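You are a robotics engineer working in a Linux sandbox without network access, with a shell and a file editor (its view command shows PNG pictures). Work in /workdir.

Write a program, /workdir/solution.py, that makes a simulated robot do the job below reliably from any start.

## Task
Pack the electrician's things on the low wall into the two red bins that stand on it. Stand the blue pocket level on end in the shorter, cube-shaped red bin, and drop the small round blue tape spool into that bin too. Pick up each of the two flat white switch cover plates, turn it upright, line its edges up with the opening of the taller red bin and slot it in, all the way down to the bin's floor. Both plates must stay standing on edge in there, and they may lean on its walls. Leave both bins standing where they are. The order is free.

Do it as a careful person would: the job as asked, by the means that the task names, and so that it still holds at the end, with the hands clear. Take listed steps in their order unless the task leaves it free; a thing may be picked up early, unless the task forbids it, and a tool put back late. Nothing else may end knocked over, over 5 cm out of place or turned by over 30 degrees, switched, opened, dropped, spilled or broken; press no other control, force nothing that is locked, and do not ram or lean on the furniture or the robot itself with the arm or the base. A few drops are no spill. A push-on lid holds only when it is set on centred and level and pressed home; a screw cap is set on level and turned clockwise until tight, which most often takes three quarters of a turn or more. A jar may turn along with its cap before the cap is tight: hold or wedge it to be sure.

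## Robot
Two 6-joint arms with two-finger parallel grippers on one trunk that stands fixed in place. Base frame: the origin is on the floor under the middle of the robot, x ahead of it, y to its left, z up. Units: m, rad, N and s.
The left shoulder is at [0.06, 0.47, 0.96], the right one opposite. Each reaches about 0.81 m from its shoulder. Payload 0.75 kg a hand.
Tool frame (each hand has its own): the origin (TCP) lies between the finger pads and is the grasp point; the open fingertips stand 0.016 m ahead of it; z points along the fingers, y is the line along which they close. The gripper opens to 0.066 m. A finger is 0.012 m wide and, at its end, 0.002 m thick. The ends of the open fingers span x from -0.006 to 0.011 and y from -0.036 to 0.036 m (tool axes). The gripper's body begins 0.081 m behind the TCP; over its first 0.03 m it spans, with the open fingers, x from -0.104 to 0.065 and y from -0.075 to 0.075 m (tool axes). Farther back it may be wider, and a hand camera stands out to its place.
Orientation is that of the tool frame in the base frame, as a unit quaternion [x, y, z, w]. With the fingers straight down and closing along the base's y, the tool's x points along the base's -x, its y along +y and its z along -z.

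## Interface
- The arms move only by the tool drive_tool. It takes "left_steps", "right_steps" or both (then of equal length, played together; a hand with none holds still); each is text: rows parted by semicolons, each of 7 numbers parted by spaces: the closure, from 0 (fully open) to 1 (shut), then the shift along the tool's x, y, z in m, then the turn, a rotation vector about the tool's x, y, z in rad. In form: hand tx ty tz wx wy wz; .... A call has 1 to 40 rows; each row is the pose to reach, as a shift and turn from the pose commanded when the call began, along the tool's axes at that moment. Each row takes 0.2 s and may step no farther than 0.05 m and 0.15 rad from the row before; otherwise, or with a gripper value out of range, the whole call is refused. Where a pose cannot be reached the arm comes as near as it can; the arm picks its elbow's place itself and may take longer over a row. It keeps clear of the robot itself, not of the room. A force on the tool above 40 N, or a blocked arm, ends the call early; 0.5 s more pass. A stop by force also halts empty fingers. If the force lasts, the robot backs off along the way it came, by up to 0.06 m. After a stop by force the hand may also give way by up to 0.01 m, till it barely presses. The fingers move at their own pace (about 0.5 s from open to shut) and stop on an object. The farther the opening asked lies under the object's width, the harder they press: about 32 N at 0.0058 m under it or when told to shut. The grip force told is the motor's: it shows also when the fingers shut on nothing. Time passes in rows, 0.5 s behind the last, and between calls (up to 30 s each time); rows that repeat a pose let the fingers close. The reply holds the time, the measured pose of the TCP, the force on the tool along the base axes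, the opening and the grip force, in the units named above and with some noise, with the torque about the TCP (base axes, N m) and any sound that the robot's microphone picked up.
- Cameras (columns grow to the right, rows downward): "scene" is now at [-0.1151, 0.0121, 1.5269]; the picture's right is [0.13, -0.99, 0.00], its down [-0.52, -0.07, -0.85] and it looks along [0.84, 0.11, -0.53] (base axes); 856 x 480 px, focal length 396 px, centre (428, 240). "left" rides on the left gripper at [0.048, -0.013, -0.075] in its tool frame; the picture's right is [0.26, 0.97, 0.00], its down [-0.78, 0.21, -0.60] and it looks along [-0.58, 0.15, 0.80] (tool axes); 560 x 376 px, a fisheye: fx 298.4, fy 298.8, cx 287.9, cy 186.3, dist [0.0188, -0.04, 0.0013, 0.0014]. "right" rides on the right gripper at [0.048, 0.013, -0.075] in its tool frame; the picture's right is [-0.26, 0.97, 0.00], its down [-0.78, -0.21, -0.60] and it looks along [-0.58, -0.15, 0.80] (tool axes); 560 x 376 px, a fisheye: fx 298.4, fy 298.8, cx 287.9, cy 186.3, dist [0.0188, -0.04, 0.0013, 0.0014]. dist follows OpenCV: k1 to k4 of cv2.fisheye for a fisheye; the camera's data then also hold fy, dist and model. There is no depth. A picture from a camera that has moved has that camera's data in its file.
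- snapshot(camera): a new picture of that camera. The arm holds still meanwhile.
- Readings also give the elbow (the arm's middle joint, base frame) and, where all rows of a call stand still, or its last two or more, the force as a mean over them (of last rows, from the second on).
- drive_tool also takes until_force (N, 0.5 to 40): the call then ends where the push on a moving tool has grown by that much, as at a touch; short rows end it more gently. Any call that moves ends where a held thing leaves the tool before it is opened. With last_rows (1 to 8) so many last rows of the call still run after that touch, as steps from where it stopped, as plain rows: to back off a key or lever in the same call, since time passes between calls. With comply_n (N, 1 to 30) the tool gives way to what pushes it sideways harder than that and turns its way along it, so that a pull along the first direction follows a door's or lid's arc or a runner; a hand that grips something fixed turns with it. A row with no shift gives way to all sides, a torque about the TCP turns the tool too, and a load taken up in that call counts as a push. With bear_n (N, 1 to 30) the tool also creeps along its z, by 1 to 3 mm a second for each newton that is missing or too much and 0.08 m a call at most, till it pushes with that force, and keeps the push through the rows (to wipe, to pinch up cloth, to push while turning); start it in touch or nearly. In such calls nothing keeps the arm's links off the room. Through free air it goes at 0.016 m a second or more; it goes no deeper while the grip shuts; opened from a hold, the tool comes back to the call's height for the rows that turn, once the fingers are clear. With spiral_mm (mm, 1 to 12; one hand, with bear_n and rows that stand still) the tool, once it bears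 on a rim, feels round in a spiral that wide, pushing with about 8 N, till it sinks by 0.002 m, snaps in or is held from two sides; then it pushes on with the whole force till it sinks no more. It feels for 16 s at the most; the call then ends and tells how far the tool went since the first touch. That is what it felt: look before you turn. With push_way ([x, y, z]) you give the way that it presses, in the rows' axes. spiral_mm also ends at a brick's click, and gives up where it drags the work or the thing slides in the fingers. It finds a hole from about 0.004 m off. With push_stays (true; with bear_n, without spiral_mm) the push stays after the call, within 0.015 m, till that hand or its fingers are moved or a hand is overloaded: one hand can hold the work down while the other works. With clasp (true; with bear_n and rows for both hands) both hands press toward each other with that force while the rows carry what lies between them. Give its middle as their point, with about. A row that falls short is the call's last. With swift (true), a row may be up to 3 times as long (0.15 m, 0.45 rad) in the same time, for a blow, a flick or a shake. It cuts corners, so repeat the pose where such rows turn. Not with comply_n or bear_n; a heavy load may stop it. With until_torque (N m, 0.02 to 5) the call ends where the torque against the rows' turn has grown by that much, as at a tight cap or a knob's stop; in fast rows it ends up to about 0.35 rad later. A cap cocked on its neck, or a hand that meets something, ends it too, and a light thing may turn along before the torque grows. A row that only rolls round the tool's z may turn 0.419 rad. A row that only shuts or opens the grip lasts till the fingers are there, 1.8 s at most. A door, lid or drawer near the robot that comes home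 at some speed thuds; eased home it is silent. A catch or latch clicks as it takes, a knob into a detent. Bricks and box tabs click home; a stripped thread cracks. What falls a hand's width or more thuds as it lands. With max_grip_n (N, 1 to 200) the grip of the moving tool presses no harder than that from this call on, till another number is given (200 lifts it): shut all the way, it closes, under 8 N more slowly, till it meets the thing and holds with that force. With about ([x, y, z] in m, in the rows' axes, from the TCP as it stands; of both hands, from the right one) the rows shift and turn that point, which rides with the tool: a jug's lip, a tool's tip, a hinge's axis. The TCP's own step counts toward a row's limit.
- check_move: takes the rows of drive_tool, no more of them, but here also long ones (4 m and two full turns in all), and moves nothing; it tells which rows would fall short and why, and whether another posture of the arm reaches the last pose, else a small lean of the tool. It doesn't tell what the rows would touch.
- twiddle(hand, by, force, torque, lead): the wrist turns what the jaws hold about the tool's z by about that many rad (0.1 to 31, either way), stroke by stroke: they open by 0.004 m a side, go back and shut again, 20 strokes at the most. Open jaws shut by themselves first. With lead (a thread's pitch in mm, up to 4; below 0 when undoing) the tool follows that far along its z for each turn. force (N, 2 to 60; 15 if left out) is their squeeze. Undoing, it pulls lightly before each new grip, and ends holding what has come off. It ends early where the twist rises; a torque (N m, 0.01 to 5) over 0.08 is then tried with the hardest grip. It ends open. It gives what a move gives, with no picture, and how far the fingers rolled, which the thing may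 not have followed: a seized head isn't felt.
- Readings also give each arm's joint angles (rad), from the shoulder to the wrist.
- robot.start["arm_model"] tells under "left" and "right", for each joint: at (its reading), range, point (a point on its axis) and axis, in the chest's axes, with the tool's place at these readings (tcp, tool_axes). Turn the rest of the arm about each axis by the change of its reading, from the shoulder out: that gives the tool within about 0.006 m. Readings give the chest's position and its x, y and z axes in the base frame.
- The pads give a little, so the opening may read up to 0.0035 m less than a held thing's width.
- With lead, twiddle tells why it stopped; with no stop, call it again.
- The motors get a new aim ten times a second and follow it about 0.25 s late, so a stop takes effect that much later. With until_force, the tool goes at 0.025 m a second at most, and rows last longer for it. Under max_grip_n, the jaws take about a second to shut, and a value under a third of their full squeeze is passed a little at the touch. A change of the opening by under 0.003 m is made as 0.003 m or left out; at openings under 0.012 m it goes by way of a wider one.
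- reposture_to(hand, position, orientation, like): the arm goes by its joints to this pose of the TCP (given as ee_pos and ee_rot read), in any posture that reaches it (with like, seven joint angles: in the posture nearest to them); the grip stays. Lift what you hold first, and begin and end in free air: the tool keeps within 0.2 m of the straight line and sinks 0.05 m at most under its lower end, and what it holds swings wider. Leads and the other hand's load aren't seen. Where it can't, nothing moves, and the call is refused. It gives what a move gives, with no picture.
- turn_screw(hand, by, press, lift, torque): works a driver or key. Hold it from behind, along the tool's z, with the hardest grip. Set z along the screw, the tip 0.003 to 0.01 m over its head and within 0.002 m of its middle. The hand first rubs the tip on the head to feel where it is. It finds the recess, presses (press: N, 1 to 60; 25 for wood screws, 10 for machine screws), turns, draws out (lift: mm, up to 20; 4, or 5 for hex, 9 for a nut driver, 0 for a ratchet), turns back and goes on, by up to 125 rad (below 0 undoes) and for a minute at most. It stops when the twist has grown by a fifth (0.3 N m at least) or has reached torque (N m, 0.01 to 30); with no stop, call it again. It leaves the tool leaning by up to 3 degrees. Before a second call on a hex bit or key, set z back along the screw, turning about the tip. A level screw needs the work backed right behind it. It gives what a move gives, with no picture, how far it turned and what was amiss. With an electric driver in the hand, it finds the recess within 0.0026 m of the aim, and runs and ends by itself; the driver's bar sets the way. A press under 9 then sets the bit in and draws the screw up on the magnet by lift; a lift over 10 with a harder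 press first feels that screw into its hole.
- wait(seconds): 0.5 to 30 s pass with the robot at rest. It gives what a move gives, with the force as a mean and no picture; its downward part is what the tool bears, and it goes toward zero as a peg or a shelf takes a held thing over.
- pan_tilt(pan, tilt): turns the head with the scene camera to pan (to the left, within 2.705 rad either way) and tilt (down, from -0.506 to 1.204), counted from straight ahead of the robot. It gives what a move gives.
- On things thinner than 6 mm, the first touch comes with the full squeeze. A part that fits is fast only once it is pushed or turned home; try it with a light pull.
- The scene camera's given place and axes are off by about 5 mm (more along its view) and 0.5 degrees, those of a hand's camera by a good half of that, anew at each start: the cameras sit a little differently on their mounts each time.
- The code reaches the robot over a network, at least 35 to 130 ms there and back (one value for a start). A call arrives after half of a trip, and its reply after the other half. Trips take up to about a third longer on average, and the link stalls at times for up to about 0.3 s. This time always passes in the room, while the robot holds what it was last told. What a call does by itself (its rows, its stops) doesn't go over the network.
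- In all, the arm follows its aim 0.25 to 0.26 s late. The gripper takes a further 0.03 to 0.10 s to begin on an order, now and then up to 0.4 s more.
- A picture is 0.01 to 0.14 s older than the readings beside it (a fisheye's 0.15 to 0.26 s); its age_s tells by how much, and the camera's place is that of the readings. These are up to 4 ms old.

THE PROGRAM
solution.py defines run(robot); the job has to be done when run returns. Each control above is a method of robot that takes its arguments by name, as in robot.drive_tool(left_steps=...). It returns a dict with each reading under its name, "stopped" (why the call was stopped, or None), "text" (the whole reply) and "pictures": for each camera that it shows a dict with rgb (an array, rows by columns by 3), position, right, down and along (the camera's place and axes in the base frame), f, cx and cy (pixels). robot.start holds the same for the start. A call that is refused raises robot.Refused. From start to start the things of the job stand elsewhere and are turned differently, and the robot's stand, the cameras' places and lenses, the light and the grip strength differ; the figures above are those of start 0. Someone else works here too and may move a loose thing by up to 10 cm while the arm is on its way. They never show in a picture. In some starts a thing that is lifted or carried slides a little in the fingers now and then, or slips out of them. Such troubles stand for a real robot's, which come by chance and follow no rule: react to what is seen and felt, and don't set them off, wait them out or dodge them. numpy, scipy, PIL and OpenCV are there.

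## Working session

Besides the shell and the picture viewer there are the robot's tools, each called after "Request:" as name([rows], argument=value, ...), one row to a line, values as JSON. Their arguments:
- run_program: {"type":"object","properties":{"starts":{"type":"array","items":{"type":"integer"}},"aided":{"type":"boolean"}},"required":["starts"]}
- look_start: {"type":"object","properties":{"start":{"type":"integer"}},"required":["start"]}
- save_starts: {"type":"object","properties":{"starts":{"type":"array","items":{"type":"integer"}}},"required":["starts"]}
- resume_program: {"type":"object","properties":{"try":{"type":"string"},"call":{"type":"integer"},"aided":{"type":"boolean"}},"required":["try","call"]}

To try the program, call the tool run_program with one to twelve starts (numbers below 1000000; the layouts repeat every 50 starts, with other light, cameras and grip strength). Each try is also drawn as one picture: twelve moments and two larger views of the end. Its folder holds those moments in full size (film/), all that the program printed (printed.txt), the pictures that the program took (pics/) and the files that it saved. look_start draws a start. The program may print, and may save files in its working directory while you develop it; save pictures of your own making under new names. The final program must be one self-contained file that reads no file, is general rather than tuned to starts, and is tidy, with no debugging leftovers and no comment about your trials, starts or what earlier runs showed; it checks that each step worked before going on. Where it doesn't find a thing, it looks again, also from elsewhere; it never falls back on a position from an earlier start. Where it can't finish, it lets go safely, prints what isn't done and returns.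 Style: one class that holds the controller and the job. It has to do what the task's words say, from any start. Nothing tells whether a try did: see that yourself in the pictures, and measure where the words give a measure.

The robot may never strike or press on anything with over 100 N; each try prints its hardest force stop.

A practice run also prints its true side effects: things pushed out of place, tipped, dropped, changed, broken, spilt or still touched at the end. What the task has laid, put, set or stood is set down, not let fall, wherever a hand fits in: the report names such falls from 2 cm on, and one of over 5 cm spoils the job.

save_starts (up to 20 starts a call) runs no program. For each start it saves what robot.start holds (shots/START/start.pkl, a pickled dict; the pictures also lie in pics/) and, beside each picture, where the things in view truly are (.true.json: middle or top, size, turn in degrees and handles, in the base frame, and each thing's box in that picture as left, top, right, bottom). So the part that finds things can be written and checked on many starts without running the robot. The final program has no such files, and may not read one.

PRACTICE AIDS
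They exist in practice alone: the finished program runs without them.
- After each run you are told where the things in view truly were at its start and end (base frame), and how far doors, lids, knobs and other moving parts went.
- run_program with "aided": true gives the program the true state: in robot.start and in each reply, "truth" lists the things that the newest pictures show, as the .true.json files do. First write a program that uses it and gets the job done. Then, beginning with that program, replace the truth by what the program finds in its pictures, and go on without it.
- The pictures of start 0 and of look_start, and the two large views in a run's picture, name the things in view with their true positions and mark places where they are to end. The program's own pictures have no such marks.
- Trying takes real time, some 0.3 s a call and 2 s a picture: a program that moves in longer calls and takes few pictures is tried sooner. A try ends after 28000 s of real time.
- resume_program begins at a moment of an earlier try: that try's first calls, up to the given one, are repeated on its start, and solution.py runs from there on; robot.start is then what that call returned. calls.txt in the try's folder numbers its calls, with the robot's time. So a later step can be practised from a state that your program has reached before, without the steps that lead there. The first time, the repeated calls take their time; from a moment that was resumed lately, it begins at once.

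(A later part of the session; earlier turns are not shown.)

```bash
                                        for axis in (X, Y, Z)]) * 1e5
                slope = np.hstack([pull, np.cross(points, pull)]) @ (twists[:, k + 1] - twists[:, 0])
                reach = round(np.clip(2.5 * np.linalg.norm(slope, axis=1).max() + 2, 3, widest))
                miss, plain = find_edges(view, pixels, normals, thing.model.colour if thing.model else "wall", reach)
                noise = np.hypot(0.45, 0.0005 * np.linalg.norm(pull, axis=1))
                good = plain > 0.3
                report[thing.name].match = np.mean(good * np.exp(-0.5 * (miss / (1.5 * noise)) ** 2))
                report[thing.name].found = (pixels + normals * miss[:, None])[good]
                if stage == 6 and report[thing.name].match < 0.3:
                    dropped.add(thing.name)
                if thing.name not in dropped:
                    slopes.append(slope[good])
                    misses.append(miss[good] + slope[good] @ amounts)
                    weights.append(plain[good] * min(0.35, 16 / len(points)))
                    noises.append(noise[good])
                    reaches.append(np.full(good.sum(), reach))
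            information = np.eye(len(amounts))
            if not slopes:
                amounts = 0 * amounts
                break
            slope, miss, weight, noise, reach = map(np.concatenate, (slopes, misses, weights, noises, reaches))
            for narrowing in (2, 4, 6, 8):
                scale = np.maximum(reach / narrowing, noise)
                trust = weight / scale ** 2 / (1 + ((miss - slope @ amounts) / (2 * scale)) ** 2) ** 2
                information = np.eye(len(amounts)) + slope.T @ (slope * trust[:, None])
                amounts = np.linalg.solve(information, slope.T @ (trust * miss))
        return Record(state=self.state + root @ amounts, covariance=root @ np.linalg.solve(information, root.T),
                      report=report, surprise=amounts @ amounts)

    def absorb(self, view):
        """Takes what a picture tells into the filter."""
        for hand, arm in self.arms.items():
            moved = min(1.0, np.abs(view.joints[hand] - arm.calibrated_at).max())
            self.blur(self.JOINTS[hand], np.array([0.05, 0.08, 0.1, 0.2, 0.2, 0.2]) * DEG * math.sqrt(moved))
            arm.calibrated_at = view.joints[hand]
        result = self.fit(view)
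        self.state, self.covariance = result.state, result.covariance
        for name, seen in result.report.items():
            thing = self.things[name]
            thing.pose, thing.match, thing.shown = self.corrected(thing, self.state), seen.match, seen.shown
            self.state[thing.slot] = 0
            if thing is not self.wall and not thing.holder:
                self.doubt(thing, 0.0003, 0.2 * DEG)
        return view

    def look(self, camera):
        return self.absorb(self.take(camera))

    def choose(self, view, thing, poses, spread):
        """Starts a thing afresh at whichever of some poses the picture bears out best."""
        scores = []
        for pose in poses:
            self.put(thing, pose, spread, thing.holder)
            result = self.fit(view, [thing])
            seen = result.report[thing.name]
            scores.append(seen.match * seen.shown / (seen.shown + 10) - 0.002 * result.surprise)
        self.put(thing, poses[int(np.argmax(scores))], spread, thing.holder)
        return max(scores)

    # ------------------------------------------------------------ finding things

    def find_wall(self, view):
        """The wall's near edge, where its white face meets its darker top."""
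        camera = self.poses_in(view, self.state)[0]
        xs, ys = np.arange(0.35, 0.8, 0.002), np.linspace(-0.4, 0.4, 81)
        spots = np.array([[x, y, WALL_TOP] for x in xs for y in ys])
        bright = np.median(sampled(view.image, project(view.lens, camera, spots).reshape(len(xs), -1, 2)).sum(-1), 1)
        edge = xs[np.argmin(gaussian_filter1d(bright, 1.5, order=1))]
        self.put(self.wall, frame((edge, 0, WALL_TOP)), [0.008, 0, 0, 0, 0, 0])
        self.balance(view, camera)

    def sightings(self, view, model):
        """Poses on the wall at which a model covers a blot of its colour, best first."""
        camera = self.poses_in(view, self.state)[0]
        likely = likeness(model.colour, view.image)
        if model.colour == "pale":
            likely *= ramp(view.image.sum(-1), 330, 420)
        middle, height = self.wall.pose[0, 3] + WALL_WIDTH / 2, WALL_TOP + model.size[2] / 2
        yaws = [0] if model is MODELS["spool"] else np.arange(0, 90 if model is MODELS["cube bin"] else 180, 10) * DEG
        found = []
        for y, yaw in itertools.product(np.arange(-0.75, 0.76, 0.05), yaws):
            pose = frame((middle, y, height), Z * yaw)
            outline = project(view.lens, camera, carried(pose, np.vstack(model.skins)))
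            scores, shifts = blot_match(likely, outline, 22)
            if scores.max() < 0.4:
                continue
            rays = rays_of(view.lens, camera, project(view.lens, camera, pose[None, :3, 3]) + shifts)
            spots = camera[:3, 3] + rays * (height - camera[2, 3]) / rays[:, 2:]
            scores[(np.abs(spots[:, 0] - middle) > WALL_WIDTH / 2) | (np.abs(spots[:, 1] - y) > 0.028)] = 0
            k = np.argmax(scores)
            score = scores[k]
            if model.colour == "pale":
                slot = carried(frame(spots[k], Z * yaw), np.outer([-0.007, 0, 0.007], X))
                score += 0.15 * (1 - sampled(likely, project(view.lens, camera, slot)[None]).mean()) - 0.1
            if score > 0.4:
                found.append((score, frame(spots[k], Z * yaw)))
        return sorted(found, key=lambda pair: -pair[0])

    def find(self, view, wanted):
        """Finds things anew in a picture from the head; gives those that aren't there."""
        for thing in wanted:
            thing.pose = thing.holder = None
        sightings = {id(thing.model): self.sightings(view, thing.model) for thing in wanted}
        offers = [(score, pose, thing) for thing in wanted for score, pose in sightings[id(thing.model)]]
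        spread, tries = [0.007, 0.005, 0, 0, 0, 5 * DEG], {thing.name: [] for thing in wanted}
        for _, pose, thing in sorted(offers, key=lambda offer: -offer[0]):
            if thing.pose is not None or len(tries[thing.name]) >= 4:
                continue
            body = placed(thing.model.body, pose)
            if any(apart(pose, tried)[0] < 0.015 for tried in tries[thing.name]) or any(
                    apart(pose, other.pose)[0] < 0.035 + 0.035 * (other.model.colour == thing.model.colour == "pale")
                    or other.model.colour == thing.model.colour == "blue"
                    and clearance(body, placed(other.model.body, other.pose)) < -0.004
                    for other in self.things.values() if other.model and other.pose is not None and not other.holder):
                continue
            tries[thing.name].append(pose)
            turns = (0, 90 * DEG) if thing is self.tall else (0,)
            if self.choose(view, thing, [pose @ spin(Z, turn) for turn in turns], spread) < 0.35:
                thing.pose = None
        self.absorb(view)
        return [thing for thing in wanted if thing.pose is None]

EOF
sed -i 's/^LINK = solid/WALL = solid(box((0, -1, -WALL_TOP), (WALL_WIDTH, 1, 0)), 0.012)\nLINK = solid/' p1_base.py
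cat > devtools.py <<'EOF'

# ======== development harness ========
import pickle, time, traceback
def overlay(P,view,report,S=1.5):
    im=np.clip(view.image*(1.25 if view.camera=='scene' else 1),0,255).astype(np.uint8)
    im[view.free<.99]=im[view.free<.99]*np.array([.8,.8,.8])+np.array([0,0,40])
    if view.camera=='scene': S=S*1.5
    im=cv2.resize(im,None,fx=S,fy=S,interpolation=cv2.INTER_CUBIC)
    for n,r in report.items():
        for u in r.pixels: cv2.circle(im,tuple(int(v) for v in np.round(((u+.5)*S-.5))),1,(0,255,0),-1)
        for u in r.found: cv2.circle(im,tuple(int(v) for v in np.round(((u+.5)*S-.5))),0,(255,0,255),-1)
    if view.camera=='scene': im=im[int(im.shape[0]*.15):int(im.shape[0]*.65),int(im.shape[1]*.15):int(im.shape[1]*.85)]
    return np.ascontiguousarray(im[...,::-1])
TRUE_NAME={'tall bin':'tall parts bin','cube bin':'parts bin','level':'pocket level','spool':'thread tape spool','first plate':'switch cover plate','second plate':'switch cover plate'}
def compare(P,truth):
    out=[]
    for n,t in P.things.items():
        if n=='wall' or t.pose is None: continue
        T=P.place(t); c=[k for k in truth if k['name']==TRUE_NAME[n] and 'centre' in k]
        if not c: continue
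        k=min(c,key=lambda k:np.linalg.norm(k['centre']-T[:3,3])); d=(T[:3,3]-k['centre'])*1e3
        if np.linalg.norm(d)>100 and 'plate' in n and len(c)<2: continue
        yaw=0 if n=='spool' else math.degrees(wrapped(heading_of(T[:3,0])-k['yaw']*DEG,math.pi/2 if n=='cube bin' else math.pi))
        out.append((n,d,yaw,k,t))
    return out
EOF
cat > t7.py <<'EOF'
import json,sys
exec(open('p1_base.py').read()+open('p2_ctrl.py').read()+open('devtools.py').read())
class Fake:
    def __init__(s,st): s.start=st
    def snapshot(s,camera): return {'pictures':{camera:s.start['pictures'][camera]}}
for s in map(int,sys.argv[1:]):
    st=pickle.load(open(f'../shots/{s}/start.pkl','rb')); t0=time.time()
    P=Packer(Fake(st)); v=P.take('scene'); P.find_wall(v); miss=P.find(v,list(P.things.values())[1:])
    truth=json.load(open(f'../shots/{s}/pics/000_scene.true.json'))['things']
    print(s,'%.1fs edge %.4f'%(time.time()-t0,P.wall.pose[0,3]),'miss',[t.name for t in miss],' '.join('%s %.0f,%.0f,%.0f° %.2f;'%(n[:4],d[0],d[1],y,t.match) for n,d,y,k,t in compare(P,truth)))
    cv2.imwrite(f'/tmp/s{s}.png',overlay(P,v,P.fit(v).report,1))
EOF
python3 t7.py $(seq 0 29)
```

```text
0 2.5s edge 0.5085 miss [] tall -54,528,76° 0.51; leve -2,-4,0° 0.72; spoo -1,-6,0° 0.65; firs -4,-9,-0° 0.98; seco -30,-14,-1° 0.46;
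1 2.2s edge 0.5077 miss ['spool'] tall -62,568,-14° 0.29; leve -3,1,-0° 0.98; firs -5,3,0° 0.95; seco 1,3,1° 0.85;
2 2.2s edge 0.5060 miss ['second plate'] tall -24,603,-5° 0.02; cube -3,-1,0° 0.00; leve -5,2,-1° 0.77; spoo -4,2,0° 0.65; firs -0,3,-0° 0.87;
3 2.3s edge 0.5113 miss [] tall -1,6,1° 0.87; cube -0,6,2° 0.76; leve 1,7,0° 0.71; spoo 1,7,0° 0.66; firs -1,8,0° 0.84; seco -0,6,0° 0.82;
4 1.9s edge 0.5223 miss ['tall bin', 'cube bin', 'level', 'spool', 'second plate'] firs 17,12,-0° 0.81;
5 2.1s edge 0.5042 miss [] tall -58,516,64° 0.53; leve -7,3,0° 0.68; spoo -6,1,0° 0.64; firs -7,-3,1° 0.94; seco -8,-1,1° 0.83;
6 2.0s edge 0.5057 miss [] leve -5,-5,0° 0.68; spoo -5,-5,0° 0.59; firs -7,-5,0° 0.96; seco -0,-5,0° 0.74;
7 2.2s edge 0.5062 miss ['second plate'] tall -43,579,12° 0.04; leve -7,3,3° 0.64; spoo -4,1,0° 0.62; firs -7,5,0° 0.89;
8 2.4s edge 0.5124 miss [] tall 3,1,6° 0.62; cube -2,2,-0° 0.71; leve 3,3,-0° 0.77; spoo 5,1,0° 0.64; firs 1,-7,0° 0.94; seco 1,-4,1° 0.85;
9 2.1s edge 0.5147 miss [] tall -37,556,11° 0.49; leve 4,9,0° 0.69; spoo 5,7,0° 0.60; firs 0,7,-0° 0.52; seco 2,6,-1° 0.66;
10 2.4s edge 0.5056 miss ['level', 'second plate'] tall -17,588,13° 0.44; spoo 9,1,0° 0.57; firs -1,-3,0° 0.85;
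11 2.2s edge 0.5205 miss ['second plate'] tall -60,472,82° 0.15; leve 10,-4,1° 1.00; spoo 13,-4,0° 0.59; firs 12,-7,0° 0.62;
12 2.1s edge 0.4956 miss ['spool'] tall -61,460,73° 0.51; leve -17,-6,0° 0.70; firs -17,-6,0° 1.00; seco -16,-3,-1° 0.58;
13 2.4s edge 0.5189 miss ['second plate'] tall -42,576,-58° 0.00; cube 2,2,0° 0.00; leve 10,4,0° 0.76; spoo 11,2,0° 0.65; firs 13,-0,0° 0.84;
14 2.3s edge 0.5190 miss [] tall -2,14,-20° 0.66; cube 8,13,1° 0.94; leve 10,10,-0° 0.73; spoo 10,9,0° 0.62; firs 6,5,-1° 0.96; seco 8,8,-1° 0.77;
15 2.4s edge 0.5123 miss ['spool'] tall -38,486,0° 0.07; leve 3,9,0° 0.96; firs 0,-0,-0° 0.95; seco 6,0,-1° 0.89;
16 2.3s edge 0.4982 miss [] tall -25,506,77° 0.80; leve -12,-6,0° 0.67; spoo 1,-5,0° 0.49; firs -14,-1,0° 0.94; seco -8,0,0° 0.74;
17 2.1s edge 0.5115 miss ['level', 'second plate'] tall -60,512,-89° 0.00; spoo 1,-1,0° 0.61; firs -1,-2,1° 0.96;
18 2.3s edge 0.5122 miss ['level', 'second plate'] tall -5,-11,-87° 0.94; spoo 2,-7,0° 0.63; firs -0,-10,0° 0.93;
19 2.0s edge 0.5120 miss ['second plate'] tall -43,543,-56° 0.00; leve -0,-4,3° 0.99; spoo 9,-6,0° 0.42; firs 5,-7,-0° 0.89;
20 2.3s edge 0.5175 miss [] tall -25,518,78° 0.56; leve 7,6,0° 0.70; spoo 9,4,0° 0.64; firs 9,-1,-1° 0.77; seco 3,20,0° 0.11;
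21 2.5s edge 0.5089 miss ['tall bin', 'second plate'] cube -2,4,-0° 0.80; leve -1,4,0° 0.63; spoo -0,2,0° 0.67; firs 3,1,-0° 0.98;
22 2.4s edge 0.5078 miss [] tall -48,487,21° 0.01; leve -3,9,1° 0.80; spoo -2,9,0° 0.64; firs -4,12,0° 0.95; seco 0,11,3° 0.92;
23 2.4s edge 0.4934 miss ['second plate'] tall -53,580,-76° 0.49; leve -17,-5,0° 0.67; spoo -16,-5,0° 0.64; firs -19,-8,0° 0.87;
24 2.1s edge 0.5178 miss ['second plate'] tall -49,568,-31° 0.56; leve 8,2,-0° 0.69; spoo 23,2,0° 0.52; firs 12,-4,1° 0.98;
25 2.4s edge 0.5106 miss ['spool'] tall -47,579,75° 0.20; leve 0,-3,0° 0.97; firs -2,-3,-0° 0.92; seco 5,2,-0° 0.78;
26 2.0s edge 0.5247 miss ['second plate'] tall -44,432,-42° 0.06; cube 7,-4,2° 0.00; leve 14,-4,0° 0.81; spoo 16,-5,0° 0.61; firs 12,-7,-1° 0.96;
27 2.4s edge 0.5119 miss [] tall 1,6,-2° 0.82; leve 0,9,2° 0.71; spoo 4,8,0° 0.56; firs 0,1,-0° 0.91; seco 2,4,1° 0.69;
28 2.3s edge 0.4910 miss [] tall -21,1,-2° 0.74; leve -20,-0,2° 0.71; spoo -20,1,0° 0.56; firs -22,2,-0° 0.87; seco -24,5,-0° 0.70;
29 2.2s edge 0.5033 miss ['second plate'] tall -47,475,-54° 0.19; leve -7,4,-0° 0.92; spoo -8,4,0° 0.58; firs -2,7,-0° 0.86;
```

```bash
cd /workdir; ls; ls dev runs; wc -l dev/*.py; cat dev/p1_base.py
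```

```text
dev
pics
runs
shots
solution.py
start0
dev:
devtools.py
e1.py
e2.py
e3.py
lib.py
p1_base.py
p2_ctrl.py
sheet.py
t1.py
t2.py
t3.py
t4.py
t5.py
t6.py
t7.py
track.py
vis.py

runs:
002_start1
004_start0
005_start0
005_start3
006_start0
   25 dev/devtools.py
   29 dev/e1.py
   13 dev/e2.py
   22 dev/e3.py
   79 dev/lib.py
  349 dev/p1_base.py
  504 dev/p2_ctrl.py
   12 dev/sheet.py
   17 dev/t1.py
   43 dev/t2.py
    8 dev/t3.py
   28 dev/t4.py
   14 dev/t5.py
   17 dev/t6.py
   11 dev/t7.py
  139 dev/track.py
   55 dev/vis.py
 1365 total
"""Packs the level, the tape spool and both cover plates into the two red bins.

One Kalman filter holds the places of the things together with the errors of the cameras'
mounts and of the arms' joints. It is fed by fitting the things' outlines to the pictures.
Every grasp and path is chosen by a search over a model of the hands and the things.
"""
import itertools
import math
from functools import lru_cache
from types import SimpleNamespace as Record

import cv2
import numpy as np
from scipy.ndimage import gaussian_filter1d
from scipy.spatial import ConvexHull
from scipy.spatial.transform import Rotation

HANDS = ("left", "right")
DEG = math.pi / 180
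X, Y, Z = np.eye(3)
WALL_TOP, WALL_WIDTH = 0.872, 0.116
BIN_FLOOR, BIN_WALL = 0.004, 0.003
FULL_GAP = 0.066
FINGERTIP = np.array([0.003, 0.0, 0.016])
WOOD = np.array([100.0, 82.0, 63.0])


# ---------------------------------------------------------------- rigid motions

def frame(position=(0, 0, 0), turn=(0, 0, 0)):
    """A pose from a position and a rotation vector."""
    pose = np.eye(4)
    pose[:3, :3] = cv2.Rodrigues(np.array(turn, float))[0]
    pose[:3, 3] = position
    return pose


def spin(axis, angle):
    return frame(turn=axis * angle)


def turn_of(pose):
    return Rotation.from_matrix(pose[:3, :3]).as_rotvec()


def inverse(pose):
    result = np.eye(4)
    result[:3, :3] = pose[:3, :3].T
    result[:3, 3] = -pose[:3, 3] @ pose[:3, :3]
    return result


def carried(pose, points):
    return points @ pose[:3, :3].T + pose[:3, 3]


def between(a, b, share):
    step = inverse(a) @ b
    return a @ frame(step[:3, 3] * share, turn_of(step) * share)


def apart(a, b):
    """Distance and angle between two poses."""
    cosine = (np.sum(a[:3, :3] * b[:3, :3]) - 1) / 2
    return np.linalg.norm(a[:3, 3] - b[:3, 3]), math.acos(max(-1.0, min(1.0, cosine)))


def subdivided(poses, step, turn):
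    """The poses with others put between them, at most step and turn apart."""
    path = [poses[0]]
    for a, b in zip(poses, poses[1:]):
        distance, angle = apart(a, b)
        count = max(1, math.ceil(max(distance / step, angle / turn)))
        path += [between(a, b, k / count) for k in range(1, count)] + [b]
    return path


def pointing(heading, tilt, roll=0.0):
    """Fingers tilted from straight down toward a heading; with no roll the camera is below."""
    return spin(Z, heading) @ spin(Y, math.pi - tilt) @ spin(Z, roll)


def heading_of(vector):
    return math.atan2(vector[1], vector[0])


def wrapped(angle, period=2 * math.pi):
    return (angle + period / 2) % period - period / 2


def unit(vectors):
    return vectors / (np.linalg.norm(vectors, axis=-1, keepdims=True) + 1e-12)


# ---------------------------------------------------------------- solids

def box(low, high):
    return np.array(list(itertools.product(*zip(low, high))), float)


def ring(length, width, radius, z, steps=4):
    """Points round a rectangle with rounded corners."""
    points = []
    for k, (sx, sy) in enumerate(((1, 1), (-1, 1), (-1, -1), (1, -1))):
        for angle in np.linspace(k, k + 1, steps) * math.pi / 2:
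            points.append([sx * (length / 2 - radius) + radius * math.cos(angle),
                           sy * (width / 2 - radius) + radius * math.sin(angle), z])
    return np.array(points)


def solid(corners, spacing=0.007):
    """A convex solid, as its faces' planes and points along its edges."""
    hull = ConvexHull(corners)
    planes = np.unique(hull.equations.round(6), axis=0)
    touches = np.abs(corners @ planes[:, :3].T + planes[:, 3]) < 1e-5
    points = [corners[hull.vertices]]
    for i, j in itertools.combinations(hull.vertices, 2):
        if np.sum(touches[i] & touches[j]) >= 2:
            count = int(np.linalg.norm(corners[i] - corners[j]) / spacing) + 2
            points.append(np.linspace(corners[i], corners[j], count)[1:-1])
    return Record(points=np.vstack(points), planes=planes, counts=[len(planes)])


def joined(solids):
    return Record(points=np.vstack([s.points for s in solids]),
                  planes=np.vstack([s.planes for s in solids]),
                  counts=[n for s in solids for n in s.counts])


def placed(body, pose):
    normals = body.planes[:, :3] @ pose[:3, :3].T
    planes = np.column_stack([normals, body.planes[:, 3] - normals @ pose[:3, 3]])
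    return Record(points=carried(pose, body.points), planes=planes, counts=body.counts)


def firsts(body):
    return np.cumsum([0] + body.counts[:-1])


def clearance(a, b, limit=0.06):
    """About the distance between two bodies, up to limit; below zero where they overlap."""
    least = limit
    for one, other in ((a, b), (b, a)):
        low, high = other.points.min(0) - limit, other.points.max(0) + limit
        near = one.points[np.all((one.points > low) & (one.points < high), axis=1)]
        if len(near):
            heights = other.planes[:, :3] @ near.T + other.planes[:, 3:]
            least = min(least, min(part.max(0).min() for part in np.split(heights, firsts(other)[1:])))
    return least


def first_hit(body, origin, rays, swell=0.0):
    """How far each ray runs till it meets the body, grown by swell."""
    height = (body.planes[:, :3] @ origin + body.planes[:, 3] - swell)[:, None]
    slope = body.planes[:, :3] @ rays.T + 1e-12
    run = -height / slope
    enters = np.maximum.reduceat(np.where(slope < 0, run, -np.inf), firsts(body))
    leaves = np.minimum.reduceat(np.where(slope > 0, run, np.inf), firsts(body))
    return np.where((enters < leaves) & (enters > 0), enters, np.inf).min(0)


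def bin_model(length, width, height):
    low, high = -height / 2, height / 2
    skins = [np.vstack([ring(length - 0.017, width - 0.017, 0.006, low),
                        ring(length - 0.010, width - 0.010, 0.009, low + 0.0035),
                        ring(length, width, 0.009, high - 0.004)]),
             np.vstack([ring(length + 0.006, width + 0.006, 0.012, z) for z in (high - 0.004, high - 0.001)])]
    half = np.array([length, width]) / 2
    parts = [box([*(0.006 - half), low], [*(half - 0.006), low + BIN_FLOOR])]
    for axis, side in itertools.product((0, 1), (-1, 1)):
        corners = []
        for z, outer, inner in ((low, -0.005, -0.005 - BIN_WALL), (high, 0.003, -BIN_WALL)):
            for out, along in itertools.product((outer, inner), (-1, 1)):
                corner = [0, 0, z]
                corner[axis] = side * (half[axis] + out)
                corner[1 - axis] = along * (half[1 - axis] + outer - 0.003)
                corners.append(corner)
        parts.append(np.array(corners))
    return Record(size=np.array([length, width, height]), colour="red", skins=skins,
                  hulls=[solid(skin) for skin in skins], body=joined([solid(part) for part in parts]))


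def block_model(length, width, height, radius, colour, steps=2):
    skin = np.vstack([ring(length, width, radius, z, steps) for z in (-height / 2, height / 2)])
    return Record(size=np.array([length, width, height]), colour=colour, skins=[skin], body=solid(skin))


MODELS = {"tall bin": bin_model(0.098, 0.088, 0.135),
          "cube bin": bin_model(0.100, 0.100, 0.095),
          "level": block_model(0.1695, 0.0315, 0.0215, 0.001, "blue"),
          "spool": block_model(0.052, 0.052, 0.013, 0.0259, "blue", 6),
          "plate": block_model(0.114, 0.070, 0.0055, 0.0005, "pale")}

# Slices of a finger: z, x from and to, y from and to (counted from half the opening).
FINGER = ((0.016, -0.003, 0.009, 0.000, 0.002), (-0.030, -0.020, 0.020, 0.003, 0.023),
          (-0.050, -0.027, 0.026, 0.004, 0.026), (-0.075, -0.027, 0.026, 0.005, 0.026))


@lru_cache(maxsize=None)
def fingers_model(millimetres):
    return joined([solid(np.array([[x, side * (millimetres / 2000 + y), z]
                                   for z, x0, x1, y0, y1 in FINGER for x in (x0, x1) for y in (y0, y1)]))
                   for side in (-1, 1)])


@lru_cache(maxsize=None)
def palm_model(hand):
    """The gripper behind its fingers: rail, motor, wrist, the block on its back, the camera."""
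    y = -0.013 if hand == "left" else 0.013
    block = np.array([[x, side, z] for side in (-0.026, 0.026)
                      for x, z in ((-0.100, -0.093), (-0.114, -0.122), (-0.075, -0.139), (-0.060, -0.110))])
    return joined([solid(part) for part in (
        box((-0.020, -0.076, -0.100), (0.017, 0.076, -0.074)),
        box((-0.041, -0.020, -0.140), (0.030, 0.020, -0.086)),
        box((-0.045, -0.045, -0.225), (0.045, 0.045, -0.135)), block,
        box((0.015, y - 0.013, -0.095), (0.065, y + 0.013, -0.072)))])


@lru_cache(maxsize=None)
def hand_model(hand, millimetres):
    return joined([fingers_model(millimetres), palm_model(hand)])


WALL = solid(box((0, -1, -WALL_TOP), (WALL_WIDTH, 1, 0)), 0.012)
LINK = solid(box((-0.04, -0.04, -0.03), (0.04, 0.04, 0.32)), 0.03)


# ---------------------------------------------------------------- pictures

def project(lens, camera, points):
    """Pixels of points in the base frame."""
    local = carried(inverse(camera), points)
    if lens.dist is None:
        return local[:, :2] / np.maximum(local[:, 2:], 1e-3) * lens.focal + lens.centre
    radius = np.hypot(local[:, 0], local[:, 1]) + 1e-12
    angle = np.arctan2(radius, local[:, 2])
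    bent = angle * np.polyval([*lens.dist[::-1], 1], np.minimum(angle, 1.4) ** 2)
    return local[:, :2] * (bent / radius)[:, None] * lens.focal + lens.centre


def rays_of(lens, camera, pixels):
    """Directions of pixels in the base frame."""
    flat = (pixels - lens.centre) / lens.focal
    if lens.dist is None:
        return unit(np.column_stack([flat, np.ones(len(flat))])) @ camera[:3, :3].T
    angle = bent = np.hypot(flat[:, 0], flat[:, 1]) + 1e-12
    for _ in range(8):
        angle = bent / np.polyval([*lens.dist[::-1], 1], angle ** 2)
    return np.column_stack([flat * (np.sin(angle) / bent)[:, None], np.cos(angle)]) @ camera[:3, :3].T


def sampled(image, pixels):
    return cv2.remap(image, pixels.astype(np.float32), None, cv2.INTER_LINEAR)


def ramp(value, low, high):
    return np.clip((value - low) / (high - low), 0, 1)


def likeness(colour, rgb):
    """How much pixels look like a colour, from 0 to 1."""
    total = rgb.sum(-1) + 20
    if colour == "red":
        return ramp((rgb[..., 0] - rgb[..., 1]) / total, 0.18, 0.32)
    if colour == "blue":
        return ramp((rgb[..., 2] - rgb[..., 0]) / total, 0.07, 0.18)
    return ramp(np.abs(rgb[..., 0] - rgb[..., 2]) / total, 0.115, 0.07) * ramp(total, 170, 320)


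def silhouette(eye, corners, focal):
    """Points along the outline of a convex solid, and the outline's direction at each."""
    sights = corners - eye
    along = unit(sights.mean(0))
    across = unit(np.cross(along, [0.3, 0.9, 0.1]))
    flat = sights @ np.array([across, np.cross(along, across)]).T / np.maximum(sights @ along, 1e-3)[:, None]
    rim = corners[cv2.convexHull(flat.astype(np.float32), returnPoints=False)[:, 0]]
    edges = np.roll(rim, -1, 0) - rim
    middles = rim + edges / 2 - eye
    lengths = focal * np.linalg.norm(np.cross(edges, middles), axis=1) / np.sum(middles ** 2, 1) + 1e-6
    ends = np.cumsum(lengths)
    count = int(np.clip(ends[-1] / 3, 24, 160))
    runs = (np.arange(count) + 0.5) * ends[-1] / count
    k = np.searchsorted(ends, runs)
    return rim[k] + edges[k] * (1 - (ends[k] - runs) / lengths[k])[:, None], unit(edges[k])


def find_edges(view, pixels, normals, colour, reach):
    """Where, along each outward normal, a patch of that colour ends, and how plainly."""
    offsets = np.arange(-reach - 4, reach + 4.01, 0.5)
    line = pixels[:, None] + normals[:, None] * offsets[:, None]
    tangents = (normals[:, ::-1] * [1, -1])[:, None]
    rgb = gaussian_filter1d(sum(sampled(view.image, line + k * tangents) for k in (-1, 0, 1)) / 3, 1.2, axis=1)
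    free = sampled(view.free, line) > 0.99
    inside, outside, offsets = rgb[:, 4:-12], rgb[:, 12:-4], offsets[8:-8]
    step = np.linalg.norm(inside - outside, axis=-1) + 1e-6
    if colour == "wall":
        brighter = (outside - inside).sum(-1) / ((outside + inside).sum(-1) + 20)
        score = ramp(brighter, 0.05, 0.3) * ramp(outside.sum(-1), 280, 420)
    elif colour == "pale":
        score = likeness(colour, inside) * ramp(step / (np.linalg.norm(inside, axis=-1) + 10), 0.04, 0.3)
        score *= np.where(outside.sum(-1) > inside.sum(-1), 0.6, 1)
    else:
        score = likeness(colour, inside) - likeness(colour, outside)
    score = score * free[:, 2:-14] * free[:, 14:-2]
    fall, way = -np.gradient(rgb, axis=1), (inside - outside) / step[..., None]
    sharpness = np.clip((fall[:, 8:-8] * way).sum(-1) / step, 0, 0.3)
    best = np.argmax(score * (1 + 2 * sharpness) * np.exp(-0.5 * (offsets / reach) ** 2), axis=1)
    rows, around = np.arange(len(best)), np.arange(-4, 5)
    peak = (fall[rows[:, None], best[:, None] + 8 + around] * way[rows, best][:, None]).sum(-1)
    peak = np.maximum(peak - 0.4 * peak.max(1, keepdims=True), 0) + 1e-9
    return offsets[best] + peak @ around / 2 / peak.sum(1), score[rows, best]


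def blot_match(likely, outline, reach):
    """Slides an outline over a map; gives the scores of the shifts, and the shifts."""
    corner = np.floor(outline.min(0)).astype(int) - 5
    size = np.ceil(outline.max(0)).astype(int) + 6 - corner
    inside = np.zeros(size[::-1], np.uint8)
    cv2.fillConvexPoly(inside, cv2.convexHull(np.round((outline - corner) * 16).astype(np.int32)), 1, shift=4)
    border = cv2.dilate(inside, np.ones((5, 5), np.uint8)) - inside
    kernel = (inside / inside.sum() - 0.7 * border / border.sum()).astype(np.float32)
    columns, rows = (np.arange(c - reach, c + s + reach) for c, s in zip(corner, size))
    patch = sampled(likely, np.dstack(np.meshgrid(columns, rows)))
    shifts = np.dstack(np.meshgrid(*[np.arange(-reach, reach + 1)] * 2)).reshape(-1, 2)
    return cv2.matchTemplate(patch, kernel, cv2.TM_CCORR).ravel(), shifts


def best_of(candidates, rate, enough):
    """The candidate whose clearance, counted up to enough, most outweighs its cost.

    Candidates are pairs of a cost (in metres of clearance) and a choice; rate turns a choice
    into a record with a clearance, or into None if it can't be done.
    """
    best = None
    for cost, choice in sorted(candidates, key=lambda pair: pair[0]):
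        if best and enough - cost <= best.score:
            break
        rated = rate(choice)
        if rated:
            rated.score = min(rated.clearance, enough) - cost - getattr(rated, "cost", 0)
            if not best or rated.score > best.score:
                best = rated
    return best


class Setback(Exception):
    """A step didn't work; the scene has to be looked at afresh."""
```

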